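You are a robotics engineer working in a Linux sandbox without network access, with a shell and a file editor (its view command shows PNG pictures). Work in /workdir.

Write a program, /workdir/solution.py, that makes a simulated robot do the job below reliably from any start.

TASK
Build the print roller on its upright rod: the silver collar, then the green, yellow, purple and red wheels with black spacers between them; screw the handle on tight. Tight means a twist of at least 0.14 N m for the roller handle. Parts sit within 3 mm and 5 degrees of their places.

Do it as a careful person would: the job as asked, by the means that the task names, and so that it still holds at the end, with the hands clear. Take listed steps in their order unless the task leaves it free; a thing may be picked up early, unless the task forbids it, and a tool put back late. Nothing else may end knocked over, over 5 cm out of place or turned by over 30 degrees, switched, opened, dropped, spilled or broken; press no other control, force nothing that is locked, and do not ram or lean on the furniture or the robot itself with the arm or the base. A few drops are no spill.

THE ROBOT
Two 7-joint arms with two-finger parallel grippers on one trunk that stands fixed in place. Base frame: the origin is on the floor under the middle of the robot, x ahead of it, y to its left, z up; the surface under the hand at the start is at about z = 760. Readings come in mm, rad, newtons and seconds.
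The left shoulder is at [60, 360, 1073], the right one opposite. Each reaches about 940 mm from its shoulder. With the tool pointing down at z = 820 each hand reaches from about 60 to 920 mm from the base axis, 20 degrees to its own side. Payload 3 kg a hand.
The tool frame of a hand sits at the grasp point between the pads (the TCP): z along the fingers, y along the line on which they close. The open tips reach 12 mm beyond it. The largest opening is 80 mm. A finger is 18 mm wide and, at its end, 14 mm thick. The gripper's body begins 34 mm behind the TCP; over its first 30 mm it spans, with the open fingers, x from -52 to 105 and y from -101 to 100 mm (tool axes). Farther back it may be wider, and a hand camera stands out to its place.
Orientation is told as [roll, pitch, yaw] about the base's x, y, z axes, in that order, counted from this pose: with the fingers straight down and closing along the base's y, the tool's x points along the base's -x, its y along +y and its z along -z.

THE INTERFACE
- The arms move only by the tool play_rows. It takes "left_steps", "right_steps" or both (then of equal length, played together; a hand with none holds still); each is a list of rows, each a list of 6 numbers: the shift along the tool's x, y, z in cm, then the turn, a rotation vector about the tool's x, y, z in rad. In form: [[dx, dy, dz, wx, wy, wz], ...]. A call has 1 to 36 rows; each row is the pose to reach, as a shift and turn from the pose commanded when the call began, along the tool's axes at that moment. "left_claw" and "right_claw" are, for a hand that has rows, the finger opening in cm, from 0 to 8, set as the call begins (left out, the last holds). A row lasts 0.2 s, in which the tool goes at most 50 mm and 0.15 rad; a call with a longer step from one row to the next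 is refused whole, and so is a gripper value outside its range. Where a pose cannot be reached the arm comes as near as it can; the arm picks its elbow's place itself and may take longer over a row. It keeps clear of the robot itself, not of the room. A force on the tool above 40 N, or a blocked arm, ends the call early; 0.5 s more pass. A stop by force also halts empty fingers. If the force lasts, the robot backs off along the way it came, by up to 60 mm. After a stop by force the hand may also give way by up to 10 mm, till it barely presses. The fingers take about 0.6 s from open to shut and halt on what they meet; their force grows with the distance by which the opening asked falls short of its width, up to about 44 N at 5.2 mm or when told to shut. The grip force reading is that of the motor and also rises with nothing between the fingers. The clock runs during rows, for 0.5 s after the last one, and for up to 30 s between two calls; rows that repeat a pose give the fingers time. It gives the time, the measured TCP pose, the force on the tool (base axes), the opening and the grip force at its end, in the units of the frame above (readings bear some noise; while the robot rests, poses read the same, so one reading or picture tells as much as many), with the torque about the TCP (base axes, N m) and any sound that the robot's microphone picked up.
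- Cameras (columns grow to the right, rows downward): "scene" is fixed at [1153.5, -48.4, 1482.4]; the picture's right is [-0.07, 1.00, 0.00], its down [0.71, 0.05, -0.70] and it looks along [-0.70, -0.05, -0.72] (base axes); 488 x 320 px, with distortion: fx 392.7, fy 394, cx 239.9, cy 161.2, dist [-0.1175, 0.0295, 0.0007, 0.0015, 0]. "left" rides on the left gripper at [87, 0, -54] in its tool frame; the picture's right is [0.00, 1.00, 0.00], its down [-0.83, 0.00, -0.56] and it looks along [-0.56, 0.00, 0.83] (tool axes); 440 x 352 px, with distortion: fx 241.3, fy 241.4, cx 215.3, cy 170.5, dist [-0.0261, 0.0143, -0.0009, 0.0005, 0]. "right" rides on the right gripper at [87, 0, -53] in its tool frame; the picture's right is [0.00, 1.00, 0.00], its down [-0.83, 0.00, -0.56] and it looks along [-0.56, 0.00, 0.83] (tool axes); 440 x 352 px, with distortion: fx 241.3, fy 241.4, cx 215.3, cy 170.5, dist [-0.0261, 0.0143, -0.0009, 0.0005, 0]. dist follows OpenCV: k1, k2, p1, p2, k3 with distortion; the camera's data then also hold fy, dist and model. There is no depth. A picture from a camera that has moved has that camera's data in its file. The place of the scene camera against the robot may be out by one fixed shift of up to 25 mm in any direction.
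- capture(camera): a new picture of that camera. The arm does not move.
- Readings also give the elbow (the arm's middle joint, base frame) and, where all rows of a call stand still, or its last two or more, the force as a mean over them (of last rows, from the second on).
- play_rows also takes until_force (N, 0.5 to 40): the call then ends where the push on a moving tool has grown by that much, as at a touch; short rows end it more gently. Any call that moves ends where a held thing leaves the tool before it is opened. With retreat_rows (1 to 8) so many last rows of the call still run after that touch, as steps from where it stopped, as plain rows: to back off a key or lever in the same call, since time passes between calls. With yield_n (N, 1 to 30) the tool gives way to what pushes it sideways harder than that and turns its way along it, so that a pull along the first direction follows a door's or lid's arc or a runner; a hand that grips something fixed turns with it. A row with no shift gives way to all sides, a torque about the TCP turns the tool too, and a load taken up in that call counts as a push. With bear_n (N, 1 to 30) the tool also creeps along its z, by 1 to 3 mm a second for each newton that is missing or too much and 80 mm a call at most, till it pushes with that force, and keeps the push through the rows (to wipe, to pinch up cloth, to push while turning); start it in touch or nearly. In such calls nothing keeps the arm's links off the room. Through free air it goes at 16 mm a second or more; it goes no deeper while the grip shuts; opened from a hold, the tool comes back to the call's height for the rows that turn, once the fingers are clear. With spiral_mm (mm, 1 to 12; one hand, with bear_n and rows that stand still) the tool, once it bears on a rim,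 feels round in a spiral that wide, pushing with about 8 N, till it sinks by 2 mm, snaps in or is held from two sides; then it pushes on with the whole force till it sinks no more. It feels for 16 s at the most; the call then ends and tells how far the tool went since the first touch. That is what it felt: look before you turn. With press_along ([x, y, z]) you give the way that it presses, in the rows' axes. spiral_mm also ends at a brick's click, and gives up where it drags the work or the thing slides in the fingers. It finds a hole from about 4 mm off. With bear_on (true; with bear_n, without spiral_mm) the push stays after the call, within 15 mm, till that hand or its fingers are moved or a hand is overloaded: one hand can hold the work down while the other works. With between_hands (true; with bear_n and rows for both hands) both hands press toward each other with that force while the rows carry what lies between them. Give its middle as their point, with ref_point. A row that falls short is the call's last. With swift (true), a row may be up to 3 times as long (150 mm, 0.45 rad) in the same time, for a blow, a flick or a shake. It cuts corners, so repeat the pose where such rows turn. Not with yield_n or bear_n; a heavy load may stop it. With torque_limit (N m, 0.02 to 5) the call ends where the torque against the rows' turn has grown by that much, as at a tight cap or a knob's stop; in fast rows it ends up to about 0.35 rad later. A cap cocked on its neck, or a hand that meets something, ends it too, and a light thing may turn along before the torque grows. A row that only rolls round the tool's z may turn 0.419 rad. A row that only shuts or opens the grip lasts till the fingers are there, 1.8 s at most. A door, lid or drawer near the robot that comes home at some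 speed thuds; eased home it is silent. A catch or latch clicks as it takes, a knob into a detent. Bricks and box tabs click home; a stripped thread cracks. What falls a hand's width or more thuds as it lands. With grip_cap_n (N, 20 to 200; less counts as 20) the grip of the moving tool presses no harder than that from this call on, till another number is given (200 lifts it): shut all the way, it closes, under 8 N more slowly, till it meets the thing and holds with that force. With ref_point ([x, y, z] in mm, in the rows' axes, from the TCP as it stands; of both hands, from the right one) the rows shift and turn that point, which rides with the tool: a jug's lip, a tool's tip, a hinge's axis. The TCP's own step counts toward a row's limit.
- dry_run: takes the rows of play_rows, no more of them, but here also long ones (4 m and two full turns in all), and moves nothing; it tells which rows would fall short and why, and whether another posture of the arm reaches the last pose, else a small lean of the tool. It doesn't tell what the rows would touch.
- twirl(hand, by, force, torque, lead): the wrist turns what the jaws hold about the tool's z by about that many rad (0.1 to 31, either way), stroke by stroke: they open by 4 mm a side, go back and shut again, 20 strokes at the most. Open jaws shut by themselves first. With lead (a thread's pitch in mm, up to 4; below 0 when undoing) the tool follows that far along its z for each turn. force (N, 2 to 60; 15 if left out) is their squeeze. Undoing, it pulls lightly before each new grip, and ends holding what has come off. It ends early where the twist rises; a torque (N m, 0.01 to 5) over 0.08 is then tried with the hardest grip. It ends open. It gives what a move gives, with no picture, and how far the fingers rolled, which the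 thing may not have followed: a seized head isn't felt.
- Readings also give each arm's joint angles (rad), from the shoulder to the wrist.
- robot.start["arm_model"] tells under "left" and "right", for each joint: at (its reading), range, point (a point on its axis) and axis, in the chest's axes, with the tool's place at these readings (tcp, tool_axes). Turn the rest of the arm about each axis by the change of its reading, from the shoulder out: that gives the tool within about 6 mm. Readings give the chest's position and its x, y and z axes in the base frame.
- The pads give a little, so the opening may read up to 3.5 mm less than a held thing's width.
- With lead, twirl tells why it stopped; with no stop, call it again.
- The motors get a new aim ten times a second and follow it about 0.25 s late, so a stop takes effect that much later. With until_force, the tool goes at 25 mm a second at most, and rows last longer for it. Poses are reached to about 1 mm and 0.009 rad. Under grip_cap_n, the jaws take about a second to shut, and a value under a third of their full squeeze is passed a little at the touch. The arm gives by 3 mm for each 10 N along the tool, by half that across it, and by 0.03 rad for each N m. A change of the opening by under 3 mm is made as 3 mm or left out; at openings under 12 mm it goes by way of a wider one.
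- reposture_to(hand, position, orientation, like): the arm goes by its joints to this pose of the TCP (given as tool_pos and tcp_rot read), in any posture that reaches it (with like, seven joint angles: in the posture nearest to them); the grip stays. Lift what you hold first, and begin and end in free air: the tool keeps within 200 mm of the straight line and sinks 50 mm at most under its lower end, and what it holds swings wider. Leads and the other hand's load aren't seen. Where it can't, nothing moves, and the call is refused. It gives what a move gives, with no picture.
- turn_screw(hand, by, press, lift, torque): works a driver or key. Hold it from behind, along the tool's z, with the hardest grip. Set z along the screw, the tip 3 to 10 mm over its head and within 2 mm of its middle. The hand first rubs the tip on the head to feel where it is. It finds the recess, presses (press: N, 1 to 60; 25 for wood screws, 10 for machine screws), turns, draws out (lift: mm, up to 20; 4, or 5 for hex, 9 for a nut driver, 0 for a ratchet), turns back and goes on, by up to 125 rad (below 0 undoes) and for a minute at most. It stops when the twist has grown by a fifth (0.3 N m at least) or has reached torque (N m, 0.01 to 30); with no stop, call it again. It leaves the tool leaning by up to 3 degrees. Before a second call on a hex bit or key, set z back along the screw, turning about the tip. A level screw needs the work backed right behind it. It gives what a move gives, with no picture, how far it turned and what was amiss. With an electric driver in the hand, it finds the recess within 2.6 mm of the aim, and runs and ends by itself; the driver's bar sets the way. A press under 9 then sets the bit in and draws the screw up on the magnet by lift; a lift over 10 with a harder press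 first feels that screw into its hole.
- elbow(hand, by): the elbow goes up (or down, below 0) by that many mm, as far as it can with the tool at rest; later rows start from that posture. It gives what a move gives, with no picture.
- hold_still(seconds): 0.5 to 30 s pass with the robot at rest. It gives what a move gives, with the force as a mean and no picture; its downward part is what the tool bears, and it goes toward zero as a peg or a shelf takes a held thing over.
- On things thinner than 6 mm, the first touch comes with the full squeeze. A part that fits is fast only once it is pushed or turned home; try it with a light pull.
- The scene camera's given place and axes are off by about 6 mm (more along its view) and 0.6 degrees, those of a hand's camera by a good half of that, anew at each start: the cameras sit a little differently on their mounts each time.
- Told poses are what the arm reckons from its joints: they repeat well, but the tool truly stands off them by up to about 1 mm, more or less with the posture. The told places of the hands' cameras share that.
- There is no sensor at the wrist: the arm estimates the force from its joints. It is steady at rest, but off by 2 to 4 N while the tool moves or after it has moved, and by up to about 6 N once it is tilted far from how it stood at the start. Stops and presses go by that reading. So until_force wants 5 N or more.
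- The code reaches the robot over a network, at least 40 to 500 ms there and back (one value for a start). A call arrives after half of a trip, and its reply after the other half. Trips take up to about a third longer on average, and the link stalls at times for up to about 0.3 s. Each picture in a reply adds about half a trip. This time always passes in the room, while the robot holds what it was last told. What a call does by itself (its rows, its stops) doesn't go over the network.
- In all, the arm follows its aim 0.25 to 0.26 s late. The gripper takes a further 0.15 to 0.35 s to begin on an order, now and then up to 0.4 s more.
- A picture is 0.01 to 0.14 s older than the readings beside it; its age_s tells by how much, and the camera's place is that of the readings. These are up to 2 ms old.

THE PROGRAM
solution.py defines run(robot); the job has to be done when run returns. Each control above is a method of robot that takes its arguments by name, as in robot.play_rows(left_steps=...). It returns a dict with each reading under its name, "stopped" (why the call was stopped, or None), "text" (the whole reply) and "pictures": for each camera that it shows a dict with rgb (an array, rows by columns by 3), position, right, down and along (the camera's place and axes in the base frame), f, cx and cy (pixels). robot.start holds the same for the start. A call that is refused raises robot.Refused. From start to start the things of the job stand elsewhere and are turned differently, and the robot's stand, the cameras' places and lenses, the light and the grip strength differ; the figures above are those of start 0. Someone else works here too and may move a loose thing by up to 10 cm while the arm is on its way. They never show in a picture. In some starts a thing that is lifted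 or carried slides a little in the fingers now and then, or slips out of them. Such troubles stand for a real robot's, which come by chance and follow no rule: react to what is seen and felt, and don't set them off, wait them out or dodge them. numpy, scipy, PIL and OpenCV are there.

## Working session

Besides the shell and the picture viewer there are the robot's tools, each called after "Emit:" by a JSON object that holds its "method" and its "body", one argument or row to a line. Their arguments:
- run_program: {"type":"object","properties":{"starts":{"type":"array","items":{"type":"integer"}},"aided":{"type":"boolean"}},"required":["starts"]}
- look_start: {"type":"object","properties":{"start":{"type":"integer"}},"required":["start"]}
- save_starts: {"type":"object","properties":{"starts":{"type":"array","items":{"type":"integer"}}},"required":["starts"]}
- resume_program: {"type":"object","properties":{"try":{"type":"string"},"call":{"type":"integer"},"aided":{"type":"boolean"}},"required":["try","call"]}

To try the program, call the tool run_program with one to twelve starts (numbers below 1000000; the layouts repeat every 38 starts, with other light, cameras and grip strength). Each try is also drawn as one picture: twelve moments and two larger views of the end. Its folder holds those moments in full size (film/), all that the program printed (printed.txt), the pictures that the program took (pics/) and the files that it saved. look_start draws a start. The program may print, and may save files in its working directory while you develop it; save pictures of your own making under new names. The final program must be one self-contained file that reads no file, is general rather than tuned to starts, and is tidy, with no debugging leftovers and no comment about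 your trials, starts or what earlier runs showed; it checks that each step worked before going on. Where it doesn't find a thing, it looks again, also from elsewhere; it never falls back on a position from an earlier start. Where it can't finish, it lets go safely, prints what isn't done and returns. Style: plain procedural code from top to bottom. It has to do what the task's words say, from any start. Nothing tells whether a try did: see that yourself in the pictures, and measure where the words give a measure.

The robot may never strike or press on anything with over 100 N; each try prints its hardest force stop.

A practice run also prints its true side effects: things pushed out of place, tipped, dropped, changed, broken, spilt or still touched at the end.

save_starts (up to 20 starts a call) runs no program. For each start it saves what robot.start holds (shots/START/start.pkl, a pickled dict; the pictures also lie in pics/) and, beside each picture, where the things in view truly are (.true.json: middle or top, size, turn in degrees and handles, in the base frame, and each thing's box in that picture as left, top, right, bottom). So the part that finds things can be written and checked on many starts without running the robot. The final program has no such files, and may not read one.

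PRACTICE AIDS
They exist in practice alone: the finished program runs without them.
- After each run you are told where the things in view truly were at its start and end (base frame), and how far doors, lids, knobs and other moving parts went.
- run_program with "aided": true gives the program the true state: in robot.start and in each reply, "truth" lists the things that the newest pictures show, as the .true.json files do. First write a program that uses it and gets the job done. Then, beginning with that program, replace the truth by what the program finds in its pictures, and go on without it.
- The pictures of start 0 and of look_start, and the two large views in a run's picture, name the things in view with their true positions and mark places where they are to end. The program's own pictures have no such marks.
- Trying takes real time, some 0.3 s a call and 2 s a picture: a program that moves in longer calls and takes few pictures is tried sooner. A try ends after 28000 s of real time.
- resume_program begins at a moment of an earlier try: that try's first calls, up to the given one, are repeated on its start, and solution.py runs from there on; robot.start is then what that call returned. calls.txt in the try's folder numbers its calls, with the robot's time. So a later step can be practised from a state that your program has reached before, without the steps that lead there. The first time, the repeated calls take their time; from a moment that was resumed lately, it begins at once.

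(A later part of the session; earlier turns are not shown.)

```bash
cd /workdir; cat src/10_head.py src/20_motion.py src/30_vision.py
```

```text
"""Build the print roller: thread collar, wheels and spacers on the rod, then screw the handle on tight.

Lengths are in mm and angles in rad, in the base frame. A hand's pose is [x, y, z, yaw, pitch]: the jaws
close along a level line, and a positive pitch swings the fingers toward the hand camera's side.
"""
import cv2
import numpy as np
from scipy.spatial.transform import Rotation

UP = np.array([0.0, 0.0, 1.0])
TABLE = 760.0
BOARD = TABLE + 9
BOARD_HALF = np.array([118.0, 280.0])
ROD_OFFSET = 70.0
HOLDER_RADIUS, HOLDER_TOP = 35.0, BOARD + 36
CLUTTER_TOPS = TABLE + np.array([19.0, 33.0, 50.0])
FLANGE_TOP = BOARD + 70
ROD_TOP = BOARD + 203
TRAVEL = ROD_TOP + 40
LEAN = np.radians(30)
HOVER = 45.0
YAWS = np.radians(np.arange(-180, 180, 8))
PITCHES = np.radians([43, 30, 24, 15, 0, -12, -23])
DRAG_PITCHES = np.radians([12, 22, 30, 40])
STANDING_PITCH = np.radians(74)
THREAD_LEAD, THREAD_TURNS = 1.25, 4
FREE_TURN = 2 * np.pi * (THREAD_TURNS - 0.15)
# The twist to be felt in N m: the 0.14 asked for and a margin.
TIGHT = 0.2
PARKED_JOINTS = [0.0, -0.6, -0.2, 2.75, -0.5, 0.5, -2.5]
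FELL_SHORT = "fell short"
SIDE = {"left": 1, "right": -1}
OTHER = {"left": "right", "right": "left"}

WHEELS = ("green", "yellow", "purple", "red")
# The radius and the length of each part.
SIZE = {"collar": (19.0, 10.0), "spacer": (14.0, 10.0), **dict.fromkeys(WHEELS, (26.5, 20.0)), "handle": (13.0, 70.0)}
# What the camera sees of each part: turned sections along its axis as (radius, bore, from, to).
SHAPE = {"collar": [(18.8, 4.5, -5, 5)],
         "spacer": [(13.7, 4.6, -5, 5)],
         **dict.fromkeys(WHEELS, [(24.7, 4.3, -10, 10)]),
         "handle": [(16.3, 4.3, -35, -31), (13.0, 0, -31, 34)]}
HELD_SHAPE = {**SHAPE, "collar": [(18.8, 4.5, 3.5, 4.5)], **dict.fromkeys(WHEELS, [(24.7, 4.3, 9, 10)])}
ROD_TIP = [(3.3, 0, -0.1, 0), (4.0, 0, -1.1, -1)]
ORDER = ["collar", "green", "spacer", "yellow", "spacer", "purple", "spacer", "red", "handle"]

PAD_CORNERS = np.array([[9.0, 9.3, 9.5], [9.0, -1.3, 9.4], [9.0, 9.3, -4.6], [-9.0, 8.5, -5.2], [-9.0, 1.1, -5.0]])
CELL = 1.5
RANDOM = np.random.default_rng(1)

state = {}


class Stuck(Exception):
    """The job cannot be carried on."""


# ---------------------------------------------------------------- moving

def unit(v):
    return v / np.linalg.norm(v, axis=-1, keepdims=True)


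def wrap(angle):
    return (angle + np.pi) % (2 * np.pi) - np.pi


def heading(angle):
    return np.array([np.cos(angle), np.sin(angle), 0.0])


def circle(radius):
    return radius * np.array([heading(angle) for angle in YAWS])


def tool_axes(yaw, pitch, roll=0.0):
    """The tool's x, y and z as columns."""
    return Rotation.from_euler("xyz", [roll, pitch, yaw]).as_matrix() * [-1, 1, -1]


def take_readings(reply):
    state["reply"] = reply
    for hand in SIDE:
        roll, pitch, yaw = reply[hand + "_tcp_rot"]
        axes = tool_axes(yaw, pitch, roll)
        before = state[hand]["pose"][3] if hand in state else 0.0
        yaw = before + wrap(np.arctan2(-axes[0, 1], axes[1, 1]) - before)
        pose = np.r_[reply[hand + "_tool_pos"], yaw, np.arctan2(axes[2, 0], -axes[2, 2])]
        state.setdefault(hand, {}).update(pose=pose, axes=axes, gap=reply[hand + "_finger_gap"],
                                          force=np.array(reply[hand + "_ft_force"]))
    return reply


def pose_of(hand):
    return state[hand]["pose"].copy()


def shifted(pose, shift):
    return np.r_[pose[:3] + shift, pose[3:]]


def shoulder(hand):
    return np.array(state["chest"]) + state["arms"][hand]["point"][0]


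def bearing(hand, point):
    away = point[:2] - shoulder(hand)[:2]
    return np.arctan2(away[1], away[0])


def outward_yaw(hand, point):
    """The yaw at which a leaning hand points away from its shoulder, and so reaches farthest."""
    return bearing(hand, point) - SIDE[hand] * 2.9


def spare_reach(hand, pose):
    """By how much the wrist stays short of the stretched arm."""
    along = tool_axes(*pose[3:])[:, 2]
    arm = pose[:3] - 207 * along - shoulder(hand)
    across = np.linalg.norm(np.cross(arm, along))
    return 715 - np.hypot(across - 88, arm @ along)


def within_reach(hand, pose):
    """The pose, drawn toward the shoulder if the arm is too short for it."""
    for _ in range(3):
        pose = shifted(pose, -max(0.0, 8 - spare_reach(hand, pose)) * heading(bearing(hand, pose)))
    return pose


def play(hand, rows, claw=None, **options):
    if claw is not None:
        options[hand + "_claw"] = float(np.clip(claw, 0, 80)) / 10
    rows = [[float(v) for v in row] for row in rows]
    return take_readings(state["robot"].play_rows(**{hand + "_steps": rows}, **options))["stopped"]


def move(hand, *goals, turn=0.12, claw=None, **options):
    """Go through the poses in straight lines. Gives the reason if the arm was stopped on the way."""
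    path, last = [], pose_of(hand)
    for goal in goals:
        change = goal - last
        count = int(max(np.linalg.norm(change[:3]) / 42, np.hypot(*change[3:]) / turn)) + 1
        path += [last + change * k / count for k in range(1, count + 1)]
        last = goal
    for first in range(0, len(path), 22):
        origin, axes = pose_of(hand)[:3], state[hand]["axes"]
        poses = path[first:first + 22]
        rows = [np.r_[(pose[:3] - origin) @ axes / 10, Rotation.from_matrix(axes.T @ tool_axes(*pose[3:])).as_rotvec()]
                for pose in poses]
        stopped = play(hand, rows, claw, **options)
        left = poses[-1] - pose_of(hand)
        if stopped or np.linalg.norm(left[:3]) > 7 or np.hypot(*left[3:]) > 0.025:
            return stopped or FELL_SHORT
    return None


def slide(hand, shift, step=42.0, **options):
    """Shift the hand in a straight line without turning it."""
    count = min(36, int(np.linalg.norm(shift) / step) + 1)
    rows = [np.r_[np.asarray(shift) @ state[hand]["axes"] * k / count / 10, 0, 0, 0] for k in range(1, count + 1)]
    return play(hand, rows, **options)


def settle(hand, goal, within=0.7):
    """Go to a pose nearby and correct what is left."""
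    for _ in range(3):
        left = goal - pose_of(hand)
        if np.linalg.norm(left[:3]) < within and np.abs(left[3:]).max() < 0.012:
            break
        if move(hand, goal):
            break
    return np.linalg.norm(goal[:3] - pose_of(hand)[:3]) < 2


def set_jaws(hand, opening, **options):
    play(hand, np.zeros((3, 6)), opening, **options)
    return state[hand]["gap"]


def travel(hand, goal, height=TRAVEL, claw=None):
    """Go to a pose: up, across over the rod's top, and down. Wide turns are made with the hand upright."""
    here = pose_of(hand)
    rise, over = (shifted(pose, UP * max(0.0, height - pose[2])) for pose in (here, goal))
    across = np.linspace(rise, over, 9 if abs(goal[3] - here[3]) > 2 else 5)
    if len(across) > 5:
        across[2:-2, 4] = np.minimum(across[2:-2, 4], 0)
    across = [within_reach(hand, pose) for pose in across[int(rise[2] - here[2] < 1):]]
    return move(hand, *across, *([goal] if np.linalg.norm(goal - across[-1]) > 1 else []), claw=claw)


def joints_of(hand):
    return np.array(state["reply"][hand + "_joint angles"])


def straighten(hand, pose):
    """Go to a pose by the joints, into a plain posture with the elbow up. Tells whether there was a way."""
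    try:
        take_readings(state["robot"].reposture_to(hand=hand, position=pose[:3].tolist(), like=PARKED_JOINTS,
                                                  orientation=[0.0, float(pose[4]), float(wrap(pose[3]))]))
    except state["robot"].Refused:
        return False
    state[hand]["pose"][3] = pose[3]
    return True


def park(hand):
    """Take a hand to its side of the table and straighten its arm; one with a joint at its end tries lower down."""
    place = np.array([480.0, SIDE[hand] * 450.0, TRAVEL + 70])
    parked = np.r_[place, outward_yaw(hand, place), LEAN]
    for lower in (0, 0, 70, 150):
        goal = shifted(parked, -lower * UP)
        if np.linalg.norm((goal - pose_of(hand))[:3]) > 20:
            travel(hand, goal, max(goal[2], TRAVEL))
        aside = np.linalg.norm((goal - pose_of(hand))[:2]) < 20
        if aside and np.abs(joints_of(hand) - PARKED_JOINTS).max() < 0.75 and not lower:
            return
        if (aside or pose_of(hand)[2] > TRAVEL + 50) and straighten(hand, parked):
            return
    if not aside:
        raise Stuck(f"the {hand} arm cannot be taken aside")


def wound_up(hand):
    """Whether the first and third joints have wound far against each other, which uses up their travel."""
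    return abs(joints_of(hand)[0] - joints_of(hand)[2]) > 2.0


def make_ready(hand):
    """Get the other hand out of this one's way, and unwind this one's arm if it needs that."""
    park(OTHER[hand])
    if wound_up(hand):
        park(hand)


# ---------------------------------------------------------------- seeing

def project(view, points):
    local = np.float32((points - view["eye"]) @ view["lens"])
    return local[..., :2] / np.maximum(local[..., 2:], 1.0)


def sample(image, pixels):
    """The image's values at pixel places; 0 outside it."""
    flat = pixels.reshape(-1, pixels.shape[-2], 2).astype(np.float32)
    return cv2.remap(image, flat, None, cv2.INTER_LINEAR).reshape(pixels.shape[:-1] + image.shape[2:])


def cover(view, points):
    """Mark what lies behind a convex body as hidden."""
    hull = cv2.convexHull(np.clip(project(view, points), -3000, 3000).astype(np.int32))
    cv2.fillConvexPoly(view["open"], hull, 0.0)


def view_of(hand, picture):
    """A picture without lens distortion, with its colour slopes at two scales."""
    lens = np.array([[picture["f"], 0, picture["cx"]], [0, picture["fy"], picture["cy"]], [0, 0, 1]])
    rgb = np.asarray(picture["rgb"], np.float32) / 255
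    maps = cv2.initUndistortRectifyMap(lens, np.array(picture["dist"]), None, lens, rgb.shape[1::-1], cv2.CV_32FC1)
    rgb = np.clip(cv2.remap(rgb, *maps, cv2.INTER_CUBIC, borderMode=cv2.BORDER_REPLICATE), 0, 1)
    level = cv2.GaussianBlur(rgb, (0, 0), 4) + 0.12
    channels = np.float32([[1, 0, 0, 2.5], [0, 1, 0, -2.5], [0, 0, 1, 0]])
    slopes = [[cv2.Scharr(cv2.GaussianBlur(rgb, (0, 0), blur), -1, *order, scale=(blur + 0.8) / 32) / level @ channels
               for order in ((1, 0), (0, 1))] for blur in (1.8, 0.7)]
    return {"rgb": rgb, "slopes": slopes, "open": np.ones(rgb.shape[:2], np.float32),
            "eye": picture["position"] + state[hand]["axes"] @ state[hand].get("mount", np.zeros(3)),
            "lens": (lens @ [picture["right"], picture["down"], picture["along"]]).T}


def edge_score(view, points, tangents, weights, fine):
    """How well the picture's edges follow each of many outlines, from 0 to 1."""
    pixels = project(view, points)
    du, dv = np.moveaxis(project(view, points + 0.2 * tangents) - pixels, -1, 0)[..., None]
    right, down = (sample(slope, pixels) for slope in view["slopes"][fine])
    across, lengthwise = (np.sqrt(np.einsum("...c,...c", slope, slope))
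                          for slope in (down * du - right * dv, right * du + down * dv))
    strength = np.maximum(across - lengthwise, 0) / (np.hypot(du, dv)[..., 0] + 1e-6)
    seen = weights * sample(view["open"], pixels)
    return (seen * strength / (strength + 0.08)).sum(-1) / np.maximum(seen.sum(-1), 0.6 * weights.sum(-1) + 1e-9)


def search(score, spread, rounds=1, doubt=0.01):
    """The small change that scores best, by rounds of a narrowing random search, and its score."""
    results = []
    for _ in range(rounds):
        best, shape = np.zeros(len(spread)), np.eye(len(spread))
        for stage in range(10):
            tries = best + RANDOM.standard_normal((120 if stage else 300, len(spread))) @ shape.T
            tries[0] = best
            values = score(tries * spread, stage > 2) - doubt * (tries ** 2).sum(1)
            order = np.argsort(-values)
            best, near = tries[order[0]], tries[order[:12]] - tries[order[0]]
            shape = np.linalg.cholesky(0.5 * near.T @ near / 12 + 0.15 * shape @ shape.T)
        results.append((best * spread, values[order[0]]))
    return max(results, key=lambda found: found[1])


def straight_edges(corners, count=12):
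    """Points and directions along lines given by their ends."""
    starts, ends = np.array(corners, float).transpose(1, 0, 2)
    points = starts + np.linspace(0.1, 0.9, count)[:, None, None] * (ends - starts)
    return points.reshape(-1, 3), np.tile(unit(ends - starts), (count, 1))


def outline(shape, centres, axes, eye):
    """The edges of a turned part in many poses: points, directions and whether the eye sees them."""
    height = ((eye - centres) * axes).sum(1, keepdims=True)
    toward = eye - centres - height * axes + 1e-6
    away = np.linalg.norm(toward, axis=1, keepdims=True)
    pieces, least_count = [], 40 * (np.hypot(away, height).mean() < 125)
    for radius, bore, low, high in shape:
        for ring in filter(None, (radius, bore)):
            turn = np.linspace(0, 2 * np.pi, max(least_count, int(9 * np.sqrt(ring))), endpoint=False)
            pieces += [(ring, turn, end, 0.0) for end in (low, high)]
        graze = np.arccos(radius / np.maximum(away, radius))
        line = np.linspace(low, high, int((high - low) / 3) + 2)[1:-1]
        pieces += [(radius, side * graze, line, 1.0) for side in (-1, 1)]
    ring, turn, z, straight = np.concatenate([np.broadcast_arrays(*piece, away)[:4] for piece in pieces], axis=2,
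                                             dtype=np.float32)
    x, y = ring * np.cos(turn), ring * np.sin(turn)
    dx, dy, dz = np.float32(away) - x, -y, np.float32(height) - z + 1e-6
    closest, seen = -(x * dx + y * dy) / (dx * dx + dy * dy + 1e-9), np.ones(x.shape, bool)
    for radius, bore, low, high in shape:
        ends = [np.clip((end - z) / dz, 0, 1) for end in (low + 0.3, high - 0.3)]
        nearest = np.clip(closest, np.minimum(*ends), np.maximum(*ends))
        least, first, last = ((x + t * dx) ** 2 + (y + t * dy) ** 2 for t in (nearest, *ends))
        seen &= (ends[0] == ends[1]) | (least > (radius - 0.1) ** 2) | (np.maximum(first, last) < (bore + 0.1) ** 2)
    frame = np.stack([toward / away, np.cross(axes, toward / away), axes], axis=1)
    tangents = np.stack([-np.sin(turn) * (1 - straight), np.cos(turn) * (1 - straight), straight], axis=2)
    return centres[:, None] + np.stack([x, y, z], axis=2) @ frame, tangents @ frame, seen


def square_to(axis):
    """Two directions at right angles to an axis; the first is level."""
    level = unit(np.cross(axis, UP) + [1e-6, 0, 0])
    return np.array([level, np.cross(axis, level)])


def fit(views, shape, centre, axis, shift, rise=0.0, tilt=(0.0, 0.0), colour=None, rounds=1):
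    """The pose near the given one in which a turned part best fits the pictures: centre, axis and score."""
    sight = unit(views[0]["eye"] - centre)
    ways = np.vstack([np.eye(3)[:2], sight / max(sight[2], 0.4)])

    def poses(changes):
        return centre + changes[:, :3] @ ways, unit(axis + changes[:, 3:] @ square_to(axis))

    def score(changes, fine):
        centres, axes = poses(changes)
        total = 0.0
        for view in views:
            points, tangents, seen = outline(shape, centres, axes, view["eye"])
            total += edge_score(view, points, tangents, seen, fine)
            if colour:
                inside = project(view, 0.92 * points + 0.08 * centres[:, None])
                total -= 0.5 * (sample(view["open"], inside) * (1 - sample(view["masks"][colour], inside))).mean(1)
        return total / len(views)

    change, value = search(score, np.r_[shift, shift, rise, tilt], rounds)
    centres, axes = poses(change[None])
    return centres[0], axes[0], value


def calibrate(hand, picture):
    """Find how the camera sits on its mount from the edges of the finger pads."""
    view = view_of(hand, picture)
    corners = PAD_CORNERS + [0, state[hand]["gap"] / 2, 0]
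    sides = corners[[[0, 1], [0, 2], [2, 3], [3, 4]]]
    points, tangents = (v @ state[hand]["axes"].T for v in straight_edges(np.vstack([sides, sides * [1, -1, 1]])))

    def score(changes, fine):
        moved = pose_of(hand)[:3] + points - (changes @ state[hand]["axes"].T)[:, None]
        return edge_score(view, moved, tangents, np.ones(moved.shape[:2]), fine)

    change, value = search(score, np.full(3, 4.0), 4, 0.004)
    if value > 0.65:
        state[hand]["mount"] = change
    return value
```

```bash
cd /workdir; cat src/35_find.py
```

```text
def colour_masks(rgb):
    hue, saturation, value = cv2.split(cv2.cvtColor(cv2.GaussianBlur(rgb, (0, 0), 0.7), cv2.COLOR_RGB2HSV))

    def tinted(middle, width, least, most=1.0):
        return (np.abs((hue - middle + 180) % 360 - 180) < width) & (saturation > least) & (saturation <= most)

    masks = {"green": tinted(140, 25, 0.45), "yellow": tinted(46, 15, 0.7), "purple": tinted(262, 28, 0.4),
             "red": tinted(0, 14, 0.55), "mat": tinted(196, 24, 0.55), "wood": tinted(32, 18, 0.24, 0.76),
             "collar": (saturation < 0.25) & (value > 0.16),
             "paper": (saturation < 0.25) & (value > 0.55 * np.median(value)),
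             "spacer": (value < 0.45) & (saturation * value < 0.09) & (value < 0.7 * np.median(value))}
    return {kind: mask.astype(np.float32) for kind, mask in masks.items()}


def look(hand):
    """Take a picture with a hand's camera; what its fingers hide is marked."""
    picture = state["robot"].capture(camera=hand)["pictures"][hand]
    if "mount" not in state[hand] and state[hand]["gap"] > 75:
        calibrate(hand, picture)
    view = view_of(hand, picture)
    view["masks"] = colour_masks(view["rgb"])
    for finger in np.split(finger_points(state[hand]["gap"], state[hand]["gap"]), 2):
        cover(view, pose_of(hand)[:3] + finger @ state[hand]["axes"].T)
    if state.get("board"):
        mark_handle_wood(view)
    return view


def mark_handle_wood(view):
    """The handle's wood is a little redder than the board's."""
    rgb, wood = cv2.GaussianBlur(view["rgb"], (0, 0), 1.2) + 0.01, view["masks"]["wood"]
    redness, points = np.log(rgb[..., 0] / rgb[..., 1]), grid(state["board"][0], BOARD_HALF, 4)
    on_board = from_above(view, redness, points, BOARD)[from_above(view, wood * view["open"], points, BOARD) > 0.9]
    plain = np.median(on_board) if len(on_board) > 300 else 0.1
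    for name, least in (("redder", 0.0), ("handle", 0.6)):
        view["masks"][name] = np.float32(wood * np.clip((redness - plain) / 0.06, least, 1))


def roller_shape(built):
    """The holder, the rod and what is on it, with heights counted from the rod's top."""
    sections = [(HOLDER_RADIUS, BOARD, HOLDER_TOP), (13, HOLDER_TOP, FLANGE_TOP - 5), (17, FLANGE_TOP - 5, FLANGE_TOP)]
    for kind in built:
        sections.append((SHAPE[kind][0][0], sections[-1][2], sections[-1][2] + SIZE[kind][1]))
    sections.append((4, sections[-1][2], max(ROD_TOP, sections[-1][2] + 1)))
    return [(radius, 0, low - ROD_TOP, high - ROD_TOP) for radius, low, high in sections]


def without_roller(view):
    view = {**view, "open": view["open"].copy()}
    for radius, _, low, high in roller_shape(state["built"]):
        ring = state["rod"] + circle(radius + 1.5)
        cover(view, np.vstack([ring + low * UP, ring + high * UP]))
    return view


def grid(centre, half, cell=CELL):
    """Level points in rows along x and columns along y."""
    return np.moveaxis(np.mgrid[-half[0]:half[0]:cell, -half[1]:half[1]:cell], 0, -1) + centre[:2]


def from_above(view, image, points, height):
    return sample(image, project(view, np.dstack([points, np.full(points.shape[:2], height)])))


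def bare_mat(views, points, height):
    """Where any picture shows the mat, and where any shows the place at all."""
    seen = np.array([from_above(view, view["open"], points, height) > 0.99 for view in views])
    mat = np.array([from_above(view, view["masks"]["mat"], points, height) > 0.5 for view in views])
    return (seen & mat).any(0), seen.any(0)


def table_top(mat):
    """The outline of the mat, filled."""
    mat = cv2.morphologyEx(mat.astype(np.uint8), cv2.MORPH_OPEN, np.ones((4, 4)))
    return cv2.fillConvexPoly(np.zeros_like(mat), cv2.convexHull(cv2.findNonZero(mat)), 1) if mat.any() else mat


def find_board(views):
    """The middle of the work board and its turn, or None."""
    points = grid(np.array([650.0, 0.0]), (450, 600), 3)
    mat, seen = bare_mat(views, points, BOARD)
    solid = cv2.morphologyEx(table_top(mat) * (seen & ~mat), cv2.MORPH_OPEN,
                             cv2.getStructuringElement(cv2.MORPH_ELLIPSE, (27, 27)))
    for contour in cv2.findContours(solid, cv2.RETR_EXTERNAL, cv2.CHAIN_APPROX_SIMPLE)[0]:
        middle, size, turn = cv2.minAreaRect(points[contour[:, 0, 1], contour[:, 0, 0]].astype(np.float32))
        if np.abs(np.sort(size) - 2 * BOARD_HALF).max() < 40:
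            return fit_board(views, np.array(middle), wrap(2 * np.radians(turn + 90 * (size[0] > size[1]))) / 2, 8.0)
    return None


def fit_board(views, middle, turn, shift):
    corners = np.array([[1, 1, 0], [1, -1, 0], [-1, -1, 0], [-1, 1, 0]]) * np.r_[BOARD_HALF, 0]
    points, tangents = straight_edges(corners[[[0, 1], [1, 2], [2, 3], [3, 0]]], 40)

    def score(changes, fine):
        turned = Rotation.from_rotvec((turn + changes[:, 2:]) * UP).as_matrix().transpose(0, 2, 1)
        moved = points @ turned + np.c_[middle + changes[:, :2], np.full(len(changes), BOARD)][:, None]
        return sum(edge_score(view, moved, tangents @ turned, np.ones(moved.shape[:2]), fine) for view in views)

    change, _ = search(score, np.array([shift, shift, shift / 400]))
    return middle + change[:2], turn + change[2]


def find_rod(views):
    """The rod's top, from the outline of the holder and the rod near one of the board's long edges."""
    middle, turn = state["board"]
    fits = [fit(views, roller_shape([]), np.r_[middle, ROD_TOP] + side * ROD_OFFSET * heading(turn), UP, 4.0, rounds=2)
            for side in (1, -1)]
    top, _, score = max(fits, key=lambda found: found[2])
    return top if score > 0.3 else None


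def measure_rod(view, shift):
    """Place the rod by its tip in a picture from above it. Tells whether the tip was seen."""
    tip, _, score = fit([view], ROD_TIP, state["rod"], UP, shift, colour="collar", rounds=3)
    if score > 0.4:
        state["rod"] = tip
    return score > 0.4


def beyond_board(points):
    """How far points lie outside the board's edges, along its short and its long side, and these two directions."""
    middle, turn = state["board"]
    ways = np.array([heading(turn), heading(turn + np.pi / 2)])
    local = (points[..., :2] - middle) @ ways[:, :2].T
    return np.abs(local) - BOARD_HALF, np.sign(local)[..., None] * ways


def at_rest(kind, place):
    """Centre and axis of a disc at a place: flat on the board, flat on the table or leaning on the board's edge."""
    radius, _, _, half = SHAPE[kind][0]
    outside, ways = beyond_board(place)
    tilts = np.linspace(np.arcsin((BOARD - TABLE) / (1.0 * radius)), np.arcsin((BOARD - TABLE) / (2 * radius)), 20)
    offsets = ((BOARD - TABLE) / np.sin(tilts) - radius) * np.cos(tilts) + half * np.sin(tilts)
    if not 0 < outside.max() < offsets[-1]:
        return np.r_[place[:2], (BOARD if outside.max() <= 0 else TABLE) + half], UP
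    tilt = np.interp(outside.max(), offsets, tilts)
    return (np.r_[place[:2], TABLE + radius * np.sin(tilt) + half * np.cos(tilt)],
            UP * np.cos(tilt) + ways[outside.argmax()] * np.sin(tilt))


def judged(view, kind, centre, axis, edges):
    """A fitted part, scored by its edges and by how much of it has its colour."""
    core = [(0.7 * radius, 0, 0.85 * low, 0.85 * high) for radius, _, low, high in SHAPE[kind]]
    pixels = project(view, outline(core, centre[None], axis[None], view["eye"])[0])
    seen = sample(view["open"], pixels)
    colour = (sample(view["masks"][kind], pixels) * seen).sum() / max(seen.sum(), 1)
    return {"kind": kind, "centre": centre, "axis": axis, "score": edges * min(1.0, colour / 0.85) ** 2,
            "seen": seen.mean(), "range": np.linalg.norm(view["eye"] - centre)}


def raised(view, point, height):
    """The point on the same line of sight that lies so high over the board or the table."""
    height += BOARD if beyond_board(point)[0].max() < 0 else TABLE
    return point + (view["eye"] - point) * (height - point[2]) / (view["eye"][2] - point[2])


def fit_on_rim(view, kind, centre):
    """Fit a disc that stands on its rim."""
    centre = raised(view, centre, SHAPE[kind][0][0])
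    fits = [fit([view], SHAPE[kind], centre, heading(yaw), 3.0, 0.0, (0.35, 0.0)) for yaw in np.arange(4) * np.pi / 4]
    return judged(view, kind, *max(fits, key=lambda found: found[2]))


def fit_handle(view, centre, axis):
    """Fit the handle near a place: standing, or lying either way along a direction."""
    shape, height = SHAPE["handle"], np.interp(beyond_board(centre)[0].max(), [0, 25], [BOARD + 14, TABLE + 15])
    fits = [fit([view], shape, raised(view, centre, SIZE["handle"][1] / 2), UP, 6.0, colour="handle", rounds=3)]
    if axis[2] < 0.9:
        fits += [fit([view], shape, np.r_[centre[:2], height], unit(way * axis * [1, 1, 0] - 0.06 * UP), 4.0, 2.0,
                     (0.08, 0.04), "handle", rounds=2) for way in (1, -1)]
    return max((judged(view, "handle", *found) for found in fits), key=lambda part: part["score"])


def fit_disc(view, kind, centre):
    """Fit a disc near a place: flat, leaning on the board's edge or standing on its rim."""
    centre = fit([view], SHAPE[kind], *at_rest(kind, centre), 3.0)[0]
    outside, ways = beyond_board(centre)
    poses = [at_rest(kind, centre + by * ways[outside.argmax()]) for by in (-3, 0, 3)]
    fits = [fit([view], SHAPE[kind], np.r_[centre[:2], height], np.array(axis), 1.5, 0.7, [0.06 * (axis[2] < 1)] * 2)
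            for height, *axis in {(place[2], *axis) for place, axis in poses}]
    part = judged(view, kind, *max(fits, key=lambda found: found[2]))
    if part["score"] < 0.55:
        standing = fit_on_rim(view, kind, part["centre"])
        if standing["score"] > max(0.52, part["score"] + 0.1):
            return standing
    return part


def peaks(response, least, apart, most=5):
    response = response.copy()
    for _ in range(most):
        place = np.unravel_index(response.argmax(), response.shape)
        if response[place] < least:
            return
        yield place
        cv2.circle(response, (int(place[1]), int(place[0])), int(apart / CELL), 0.0, -1)


def mean_over(image, kernel):
    return cv2.filter2D(image, -1, kernel.astype(np.float32) / kernel.sum())


def area_seen(view):
    """The part of the work area that a picture shows, and where in it the table is."""
    shown = from_above(view, view["open"], state["area"], BOARD) > 0
    left, top, width, height = cv2.boundingRect(shown * state["on_table"])
    window = np.s_[top:top + height + 1, left:left + width + 1]
    return state["area"][window], state["on_table"][window]


def offsets_within(distance):
    return grid(np.zeros(2), [CELL * (distance // CELL + 0.5)] * 2) + CELL / 2


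def disc(radius):
    return np.uint8(np.linalg.norm(offsets_within(radius), axis=2) <= radius)


def on_area(image, points):
    """The values at level points of a map of the work area."""
    return sample(image, (points - state["area"][0, 0])[..., ::-1] / CELL)


def disc_guesses(view, kind, points, on_table):
    radius, length = SHAPE[kind][0][0], SIZE[kind][1]
    distance = np.linalg.norm(offsets_within(radius + 10), axis=2)
    mask = from_above(view, view["masks"][kind] * view["open"], points, BOARD + length / 2)
    inside = mean_over(mask, (distance > 5) & (distance < radius - 2))
    around = mean_over(mask, (distance > radius + 4) & (distance < radius + 10))
    response = (inside - 0.6 * around) * (inside > 0.55) * on_table
    return [(np.r_[points[place], BOARD], UP) for place in peaks(response, 0.42, radius)]


def handle_guesses(view, points, on_table):
    """Places and directions of bars of redder wood."""
    mask = from_above(view, view["masks"]["redder"] * view["open"], points, BOARD + 12)
    angles, responses = np.linspace(0, np.pi, 18, endpoint=False), []
    for angle in angles:
        u, v = (offsets_within(52) @ heading(angle + turn)[:2] for turn in (0, np.pi / 2))
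        halves = [mean_over(mask, (np.abs(u - side) < 17) & (np.abs(v) < 10)) for side in (-17, 17)]
        sides = mean_over(mask, (np.abs(u) < 30) & (np.abs(np.abs(v) - 19) < 4))
        ends = mean_over(mask, (np.abs(np.abs(u) - 45) < 6) & (np.abs(v) < 10))
        responses.append(np.minimum(*halves) - 0.6 * sides - 0.4 * ends)
    responses = np.array(responses) * on_table
    return [(np.r_[points[place], BOARD + 12], heading(angles[responses[:, place[0], place[1]].argmax()]))
            for place in peaks(responses.max(0), 0.3, 45, 3)]


def spine(part):
    """Points along a part's axis that its radius sweeps."""
    return part["centre"] + np.outer(np.linspace(-28, 28, 9) if part["kind"] == "handle" else 0, part["axis"])


def distance_to(part, points):
    """How far points lie from a part's side, seen from above."""
    return np.linalg.norm(points[:, None, :2] - spine(part)[:, :2], axis=2).min(1) - SIZE[part["kind"]][0]


def clearly_seen(part):
    return part["score"] > (0.28 if part["kind"] == "handle" else 0.52)


def note_parts(view):
    """Bring the list of loose parts up to date with a picture."""
    view = without_roller(view)
    area, wanted = area_seen(view), ORDER[len(state["built"]):]
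    guesses = [(kind, *guess) for kind in SIZE if kind in wanted
               for guess in (handle_guesses(view, *area) if kind == "handle" else disc_guesses(view, kind, *area))]
    for part in state["parts"]:
        now = judged(view, part["kind"], part["centre"], part["axis"], 1.0)
        if now["seen"] > 0.6:
            part["score"] *= 0.85 if now["score"] > 0.4 and now["range"] > 220 else 0.2
            if part["kind"] == "handle" or now["range"] < 220:
                guesses.append((part["kind"], part["centre"], part["axis"]))
    found = [fit_handle(view, centre, axis) if kind == "handle" else fit_disc(view, kind, centre)
             for kind, centre, axis in guesses]
    found = [part for part in found if part["seen"] > 0.5]
    parts = []
    for part in sorted(state["parts"] + found, key=lambda part: -part["score"]):
        missing = wanted.count(part["kind"]) > [other["kind"] for other in parts].count(part["kind"])
        apart = all(distance_to(other, spine(part)).min() > 0.5 * SIZE[part["kind"]][0] for other in parts)
        if apart and part["score"] > (0.2 if missing else 0.58):
            parts.append(part)
            if clearly_seen(part):
                near = distance_to(part, state["area"].reshape(-1, 2)) < 18
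                state["clutter"][near.reshape(state["on_table"].shape)] = 0
    state["parts"] = parts


def standing_things(view, off_board):
    """Where on the table a picture shows something other than the mat or a plain sheet of paper."""
    seen, mat, white = (from_above(view, mask, state["area"], TABLE)
                        for mask in (view["open"], view["masks"]["mat"], view["masks"]["paper"]))
    covered = np.uint8(off_board & (seen > 0.99) & (mat < 0.5))
    solid = cv2.morphologyEx(covered * (white < 0.5), cv2.MORPH_OPEN, disc(6))
    sheet = cv2.morphologyEx(covered * (1 - cv2.dilate(solid, disc(24))), cv2.MORPH_OPEN, np.ones((15, 15)))
    things = cv2.morphologyEx(covered * (1 - cv2.dilate(sheet, disc(3))), cv2.MORPH_OPEN, np.ones((2, 2)))
    return np.dstack([seen > 0.99, cv2.dilate(things, disc(3))]).astype(np.float32)


def note_table(views):
    """Note where the table is around the board, and how high the other things on it may stand."""
    points = state["area"] = grid(state["board"][0] + [50, 0], (240, 540))
    table = table_top(bare_mat(views, points, TABLE)[0])
    state["on_table"] = cv2.dilate(table, disc(10))
    off_board = (cv2.erode(table, disc(10)) > 0) & (beyond_board(points)[0].max(2) > 15)
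    shown = [(view["eye"], standing_things(without_roller(view), off_board)) for view in views]
    state["clutter"] = np.zeros((*table.shape, len(CLUTTER_TOPS)), np.float32)
    for height in np.arange(TABLE + 5, CLUTTER_TOPS[-1], 5):
        seen, filled = sum(on_area(image, eye[:2] + (points - eye[:2]) * (eye[2] - TABLE) / (eye[2] - height))
                           for eye, image in shown).transpose(2, 0, 1)
        state["clutter"][off_board & (seen > 0.5) & (filled > seen - 0.5), np.sum(CLUTTER_TOPS <= height)] = 1


def well_on_table(point):
    """Whether there is table all round a point."""
    return on_area(state["on_table"], (point + circle(60))[None, :, :2]).all()
```

```bash
cd /workdir; cat src/40_plan.py
```

```text
# ---------------------------------------------------------------- planning grips

def box_points(x, y, z, spacing=7.0):
    lines = np.meshgrid(*[np.linspace(a, b, int((b - a) / spacing) + 2) for a, b in (x, y, z)], indexing="ij")
    on_face = np.any([np.isin(line, span) for line, span in zip(lines, (x, y, z))], axis=0)
    return np.stack([line[on_face] for line in lines], axis=1)


def finger_points(low, high):
    """The room that both fingers sweep between two openings, in the tool's frame."""
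    one = np.vstack([box_points((-9, 9), (low / 2, high / 2 + 14), (-5, 12), 5),
                     box_points((-10, 10), (low / 2 + 6, high / 2 + 21), (-16, -12), 5),
                     box_points((-11, 11), (low / 2 + 8, high / 2 + 27), (-34, -24), 5)])
    return np.vstack([one, one * [1, -1, 1]])


BODY = np.vstack([box_points((-21, 21), (-102, 102), (-70, -34), 10),
                  box_points((-31, 31), (-102, 102), (-125, -75), 12),
                  box_points((-52, -28), (-16, 16), (-78, -41)),
                  box_points((73, 106), (-15, 15), (-83, -48)),
                  box_points((25, 75), (-5, 5), (-92, -70))])
# Balls (x, y, z, radius) that fill the arm: behind the hand in the tool's frame, and about the wrist
# with x along the forearm and y toward the side on which its housing stands out.
NECK_BALLS = np.array([(0, y, -135, 34) for y in (-62, 62)] + [(0, 0, z, 50) for z in range(-135, -280, -25)])
WRIST_BALLS = np.array([(0, -25, 0, 55), (0, 5, 0, 53), (0, 35, 0, 53), (0, 62, 0, 52), (0, 85, 0, 50),
                        (-40, 85, 0, 46), (-80, 85, 0, 42), (-120, 80, 0, 40), (-160, 70, 0, 42), (-200, 40, 0, 50),
                        (-240, 0, 0, 60)])


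def arm_balls(hand, pose):
    """Balls that hold the wrist and the forearm at a pose, wherever the arm is likely to put its elbow."""
    axes = tool_axes(*pose[3:])
    along, flange = axes[:, 2], pose[:3] - 207 * axes[:, 2]
    ahead = heading(bearing(hand, flange))
    balls = [np.c_[pose[:3] + NECK_BALLS[:, :3] @ axes.T, NECK_BALLS[:, 3]]]
    for swing in (-0.45, 0.0, 0.45):
        forearm = ahead
        for _ in range(2):
            side = unit(np.cross(along, forearm + 0.3 * ahead))
            wrist = flange - 88 * np.cross(side, along)
            span, arm = np.linalg.norm(wrist - shoulder(hand)), unit(wrist - shoulder(hand))
            bend = 0.21 + np.arccos(min(1.0, (span ** 2 + 393 ** 2 - 327 ** 2) / (2 * span * 393)))
            forearm = np.cos(bend) * arm + np.sin(bend) * ([np.sin(swing), np.cos(swing)] @ square_to(arm))
        balls += [np.c_[wrist + WRIST_BALLS[:, :2] @ [forearm, SIDE[hand] * side], WRIST_BALLS[:, 3]],
                  np.r_[(wrist + flange) / 2, 55]]
    return np.vstack(balls)


def extent(part):
    """How far a part reaches below, and above, its middle."""
    radius, length = SIZE[part["kind"]]
    upright = min(1.0, abs(part["axis"][2]))
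    return length / 2 * upright + radius * np.sqrt(1 - upright ** 2)


def width_of(kind, axis):
    """What the fingers span of a part whose axis is given in the tool's frame."""
    return SIZE[kind][1] if abs(axis[1]) > 0.7 else 2 * SIZE[kind][0]


def room_around(point, without, built, shrink=0):
    """Everything near a point, as layers: a height, the level distances to what is that high, and whether it is sure.

    Pictures overstate the size of the other things on the table: their topmost layer is only a doubtful one,
    and they may be shrunk by some mm.
    """
    corner = np.round(point[:2]) - 400
    points = grid(corner + 400, (400, 400), 1)
    others = (on_area(cv2.erode(state["clutter"], disc(shrink)), points) > 0.5) * CLUTTER_TOPS
    heights = np.where(beyond_board(points)[0].max(2) < 0, BOARD, TABLE)
    heights = np.float32(np.maximum(heights, others[..., :-1].max(2)))
    posts = [(state["rod"], radius + 2 * (ROD_TOP + high > HOLDER_TOP), ROD_TOP + high)
             for radius, _, _, high in roller_shape(built)]
    posts += [(place, SIZE[part["kind"]][0] + 3 * (part["kind"] == "handle"), part["centre"][2] + extent(part) + 1)
              for part in state["parts"] if part is not without for place in spine(part)]
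    for place, radius, top in sorted(posts, key=lambda post: post[2]):
        cv2.circle(heights, np.round(place[1::-1] - corner[::-1]).astype(int), round(radius),
                   BOARD + 5 * np.ceil((top - BOARD - 1.5) / 5), -1)
    layers = [(top, heights < top, True) for top in np.unique(heights)]
    layers.append((CLUTTER_TOPS[-1], others[..., -1] == 0, False))
    return corner, [(top, cv2.distanceTransform(np.uint8(free), cv2.DIST_L2, 5), sure) for top, free, sure in layers]


def distances(room, points):
    """For each layer: how far the points lie beside and above it, whether it is ground, and whether it is sure."""
    corner, layers = room
    i, j = np.clip(np.round(points[:, :2] - corner).astype(int), 0, 799).T
    return [(distance[i, j] - 1, points[:, 2] - top, top <= BOARD, sure) for top, distance, sure in layers]


def free_radius(room, points):
    """The least level distance of the points from what stands on the board or the table."""
    return min(beside.min() for beside, _, ground, sure in distances(room, points) if sure and not ground)


def clearance(room, hand, pose, fingers):
    """The least distance of hand and arm from the things about; the finger tips may skim table and board."""
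    axes, balls = tool_axes(*pose[3:]), arm_balls(hand, pose)
    gaps = [np.maximum(beside, above * (skim if ground else 1) if sure else np.maximum(above, 4.5 + above / 8)).min()
            for points, skim in ((fingers, 12), (BODY, 1.5))
            for beside, above, ground, sure in distances(room, pose[:3] + points @ axes.T)]
    gaps += [(np.hypot(beside, np.maximum(above, 0)) - balls[:, 3]).min() - 3
             for beside, above, _, _ in distances(room, balls)]
    return min(gaps)


def pad_contact(part, pose):
    """The length of the part's axis that lies between the pads."""
    length = SIZE[part["kind"]][1]
    line = part["centre"] + np.linspace(-0.45, 0.45, 40)[:, None] * length * part["axis"]
    x, _, z = ((line - pose[:3]) @ tool_axes(*pose[3:])).T
    return 0.9 * length * np.mean((np.abs(x) < 8.5) & (z > -5) & (z < 11.5))


def upright_pitch(axis):
    """The pitch at which a held part stands upright, from its axis in the tool's frame; pi if there is none."""
    return np.arctan2(axis[0], -axis[2]) if abs(axis[1]) < 0.7 else np.pi


def ready_for_rod(axis):
    return np.radians(16) < upright_pitch(axis) < np.radians(50)


def depth_on_rod(held, pitch):
    """How far below the rod's tip the hand can go with a threaded part before the tip meets the gripper's body."""
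    axes = tool_axes(0, pitch)
    body = BODY @ axes.T
    return body[np.abs(body[:, 0] - axes[0] @ held["offset"]) < 6.5, 2].min() - 9


def tip_depth(pitch):
    return 12 * np.cos(pitch) + 9 * abs(np.sin(pitch))


def grip_poses(part):
    """Poses in which the pads lie on opposite sides of a part."""
    centre, axis = part["centre"], part["axis"]
    if part["kind"] == "handle" and axis[2] < 0.9:
        toward_tip = np.arctan2(-axis[1], -axis[0])
        ways = [(toward_tip, STANDING_PITCH - np.arccos(axis[2]), along) for along in (12, 20)]
        ways += [(toward_tip + quarter * np.pi / 2, pitch, along) for quarter in range(4) for pitch in PITCHES[1:]
                 for along in ([0] if quarter % 2 else [-12, 0, 12])]
        return [np.r_[centre[:2] + along * axis[:2], level + tip_depth(pitch), yaw, pitch]
                for yaw, pitch, along in ways for level in {centre[2] - 11, max(centre[2] - 11, BOARD + 1.5)}]
    lowest = max(centre[2] - 9, centre[2] - extent(part) + 1.2, TABLE + 1.2)
    if part["kind"] == "handle":
        lowest = centre[2] + 8
    return [np.r_[centre[:2] + aside * heading(yaw)[:2], level + tip_depth(pitch), yaw, pitch]
            for yaw in YAWS if abs(heading(yaw + np.pi / 2) @ axis) < 0.25
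            for pitch in PITCHES for level in {lowest, max(lowest, BOARD + 1.2)}
            for aside in ([0] if axis[2] > 0.99 else [-4, 0, 4])]


def middle_yaw(hand, point):
    """The yaw at which the wrist is in the middle of its travel."""
    return bearing(hand, point) - SIDE[hand] * 0.8


def reachable_yaw(hand, pose):
    """The pose with its yaw counted the way round that suits the wrist, or None if the arm cannot take it."""
    middle = middle_yaw(hand, pose)
    pose = np.r_[pose[:3], middle + wrap(pose[3] - middle), pose[4]]
    return pose if abs(pose[3] - middle) < 2.5 and spare_reach(hand, pose) > 8 else None


def ease(hand, pose):
    """How well a pose suits an arm; where it already hovers counts for it, where it has failed against it."""
    def near(other, distance, angle):
        return np.linalg.norm(other[:2] - pose[:2]) < distance and np.abs(other[3:] - pose[3:]).max() < angle

    failures = sum(other == hand and near(tried, 10, 0.25) for other, tried in state["failed"])
    return (min(spare_reach(hand, pose), 60) / 15 + np.tanh(SIDE[hand] * pose[1] / 80)
            - abs(pose[3] - outward_yaw(hand, pose)) + 3 * near(pose_of(hand), 15, 0.2) - 10 * failures)


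def grip_merit(pose, part):
    """How well a grip suits the part and what is to follow; a steep one carries the first parts far down the rod."""
    axis, best = part["axis"] @ tool_axes(*pose[3:]), PITCHES[0] if part["kind"] in ORDER[:2] else LEAN
    onward = 8 - 12 * abs(upright_pitch(axis) - best) if ready_for_rod(axis) else 0.0
    if part["kind"] == "handle" and abs(upright_pitch(axis) - STANDING_PITCH) < 0.01:
        onward = 12 - abs((pose[:3] - part["centre"]) @ part["axis"] - 12) / 3
    return onward + min(pad_contact(part, pose), 8) - 12 * min(abs(axis[1]), 0.4)


def ranked(poses, merit):
    """The poses that either arm can take, as (merit, hand, pose), the best first."""
    choices = [(hand, reachable_yaw(hand, pose)) for pose in poses for hand in SIDE]
    choices = [(merit(pose) + ease(hand, pose), hand, pose) for hand, pose in choices if pose is not None]
    return sorted(choices, key=lambda choice: -choice[0])


def clear_merit(clear):
    return 6 * np.log(np.clip(clear, 0.1, 14)) - 8 * (clear < 3)


def plan_grip(part, room):
    """The best way to take a part: a dict, or None."""
    poses, best = [pose for pose in grip_poses(part) if pad_contact(part, pose) > 3.5], None
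    for merit, hand, pose in ranked(poses, lambda pose: grip_merit(pose, part)):
        if best and merit + clear_merit(14) + 4 < best["score"]:
            break
        width = width_of(part["kind"], part["axis"] @ tool_axes(*pose[3:]))
        for opening in {min(80, width + 20), width + 10}:
            clear = clearance(room, hand, pose, finger_points(width, opening))
            score = merit + clear_merit(clear) + (opening - width) / 5
            if clear > 1 and (best is None or score > best["score"]):
                best = {"part": part, "hand": hand, "pose": pose, "opening": opening, "clear": clear, "score": score}
    return best


def clear_of(plan):
    return plan["clear"] if plan else 0.0


def drag_ends(part, room):
    """Level places a short way off to which a part can slide, the most open first."""
    ends = []
    for shift in [length * heading(yaw) for length in (30, 50, 80) for yaw in YAWS[::2]]:
        centre, axis = part["centre"] + shift, part["axis"]
        if part["kind"] != "handle":
            centre, axis = at_rest(part["kind"], centre)
        moved = {**part, "centre": centre, "axis": axis}
        path = np.vstack([spine(moved) - back * shift for back in np.linspace(0, 0.8, 9)])
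        slides = centre[2] < part["centre"][2] + 1 and abs(extent(moved) - SIZE[part["kind"]][1] / 2) < 0.1
        if (slides or part["kind"] == "handle") and free_radius(room, path) > SIZE[part["kind"]][0] + 3:
            openness = min(free_radius(room, spine(moved)), 70) + 0.3 * np.linalg.norm((centre - state["rod"])[:2])
            ends.append((openness - 0.2 * np.linalg.norm(shift), moved))
    return [moved for _, moved in sorted(ends, key=lambda end: -end[0]) if well_on_table(moved["centre"])]


def press_pose(part, yaw, pitch):
    """The pose in which the edge of the shut fingers touches the middle of a part's top."""
    axis, edge = part["axis"], heading(yaw + np.pi / 2)
    top = extent(part) * UP
    if axis[2] > 0.3:
        top = axis * SIZE[part["kind"]][1] / 2 + 12 * edge * np.clip(6 * edge @ axis, -1, 1)
    return np.r_[part["centre"] + top - tool_axes(yaw, pitch) @ [-9, 0, 12], yaw, pitch]


def leans(part):
    return part["kind"] != "handle" and 0.3 < part["axis"][2] < 0.99


def plan_drag(part, room):
    """The best way to drag a part, with the shut fingers on its top, to where it can be gripped.

    Steep fingers, or ones that point down its slope, could catch in the bore of a leaning disc.
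    """
    poses = [press_pose(part, yaw, pitch) for yaw in YAWS for pitch in DRAG_PITCHES
             if not leans(part) or (pitch > DRAG_PITCHES[0] and heading(yaw)[:2] @ unit(part["axis"][:2]) > -0.5)]
    shut, apart, starts = finger_points(0, 0), finger_points(40, 40), []
    for merit, hand, pose in ranked(poses, lambda pose: 0.0):
        clear = min(clearance(room, hand, pose, shut), clearance(room, hand, shifted(pose, HOVER * UP), apart))
        if clear > 3:
            starts.append((merit, hand, pose, clear))
    for moved in drag_ends(part, room)[:12] if starts else []:
        shift, plans = moved["centre"] - part["centre"], []
        for merit, hand, pose, clear in starts:
            later = [shifted(pose, shift * [along, along, 1]) for along in (0.3, 0.6, 1.0)]
            clear = min(clear, *(clearance(room, hand, step, shut) for step in later))
            if clear > 3 and spare_reach(hand, later[-1]) > 8:
                plans.append({"part": part, "hand": hand, "pose": pose, "opening": 40, "clear": clear,
                              "score": merit + clear_merit(clear), "moved": moved})
        if plans and clear_of(plan_grip(moved, room)) > 3.5:
            return max(plans, key=lambda plan: plan["score"])
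    return None


def nudge_pose(part, way, yaw, pitch, opening):
    """The pose in which one of the open fingers hangs just behind a disc, a little higher than the board."""
    axes, side = tool_axes(yaw, pitch), np.cross(UP, way)
    finger = np.split(finger_points(opening, opening), 2)[int(axes[:, 1] @ way > 0)] @ axes.T
    height = finger[:, 2] - finger[:, 2].min()
    tip = finger[height < 6] @ side
    front = way * (finger[height < 14] @ way).max() + side * (tip.max() + tip.min()) / 2 + UP * finger[:, 2].min()
    return np.r_[np.r_[part["centre"][:2], BOARD + 2.5] - (SIZE[part["kind"]][0] + 3) * way - front, yaw, pitch]


def plan_nudge(part, room):
    """The best way to push a leaning disc off the board's edge, so that it lies flat where it can be got at."""
    radius, length = SIZE[part["kind"]]
    opening = 2 * radius + 16
    fingers = finger_points(opening, opening)
    for skew in (0.0, -0.5, 0.5):
        way = heading(np.arctan2(part["axis"][1], part["axis"][0]) + skew)
        centre = np.r_[(part["centre"] + (radius - 2) * way)[:2], TABLE + length / 2]
        moved, push, plans = {**part, "centre": centre, "axis": UP}, (radius + 8) * way, []
        if not well_on_table(centre) or free_radius(room, centre[None]) < radius:
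            continue
        poses = [nudge_pose(part, way, yaw, pitch, opening) for yaw in YAWS if abs(heading(yaw) @ way) < 0.7
                 for pitch in DRAG_PITCHES[1:]]
        for merit, hand, pose in ranked(poses, lambda pose: 0.0):
            clear = min(clearance(room, hand, shifted(pose, along * push + up * UP), fingers)
                        for along in (0, 1) for up in (0, HOVER))
            if clear > 3 and spare_reach(hand, shifted(pose, push)) > 8:
                plans.append({"part": part, "hand": hand, "pose": pose, "opening": opening, "clear": clear,
                              "score": merit + clear_merit(clear), "moved": moved, "push": push})
        if plans and (clear_of(plan_grip(moved, room)) > 3 or plan_drag(moved, room)):
            return max(plans, key=lambda plan: plan["score"])
    return None


def plan_take(parts):
    """How to grip one of these parts or, where none has room for that, how to move one out first; or None.

    A leaning disc may catch or tip when it is dragged, so that is the last resort.
    """
    for last_resort, shrink in [(False, by) for by in (0, 5, 12)] + [(True, by) for by in (0, 5, 12, 40)]:
        rooms = [(part, room_around(part["centre"], part, state["built"], shrink)) for part in parts]
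        plans = [plan_grip(*room) for room in rooms]
        if not any(plans) or (max(map(clear_of, plans)) < 3 and not shrink):
            moves = [plan_nudge(part, room) for part, room in rooms if leans(part)]
            moves += [plan_drag(part, room) for part, room in rooms
                      if not leans(part) or last_resort or len(state["failed"]) > 2]
            plans = moves if any(moves) else plans
        if any(plans):
            return max(filter(None, plans), key=lambda plan: plan["score"])
    return None


def sideways_yaw(hand, point):
    """The yaw at which a nearly level hand points across the table, as its wrist allows."""
    return bearing(hand, point) + SIDE[hand] * 2.3


def plan_rest(hand, held, pitch):
    """The pose in which a held part rests on the freest spot of the board; a lying handle's bore faces outward."""
    (middle, turn), kind = state["board"], held["kind"]
    room = room_around(middle, None, state["built"])
    axis, width = tool_axes(0, pitch) @ held["axis"], width_of(kind, held["axis"])
    height, fingers, choices = BOARD + extent({"kind": kind, "axis": axis}), finger_points(width, width + 20), []
    for x, y in grid(np.zeros(2), BOARD_HALF - 50, 20).reshape(-1, 2):
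        spot = np.r_[middle, height] + x * heading(turn) + y * heading(turn + np.pi / 2)
        yaw = sideways_yaw(hand, spot) if pitch > 1 else outward_yaw(hand, spot)
        if axis[2] < 0.7:
            aside = wrap(SIDE[hand] * 0.5 - np.arctan2(-axis[1], -axis[0]))
            yaw = middle_yaw(hand, spot) + np.clip(aside, -2.3, 2.3)
        pose = np.r_[spot - tool_axes(yaw, pitch) @ held["offset"], yaw, pitch]
        pose = pose if pitch > 1 else reachable_yaw(hand, pose)
        if pose is not None and spare_reach(hand, pose) > 15:
            free = free_radius(room, spot[None])
            clear = clearance(room, hand, shifted(pose, 5 * UP), fingers)
            handy = -0.15 * abs(spot[1] - SIDE[hand] * 200) - 0.1 * abs(x)
            choices.append((min(free, 130) + 3 * min(free, 50) + 8 * min(clear, 15) + handy, pose))
    if not choices:
        raise Stuck("no spot on the board can be reached")
    return max(choices, key=lambda choice: choice[0])[1]
```

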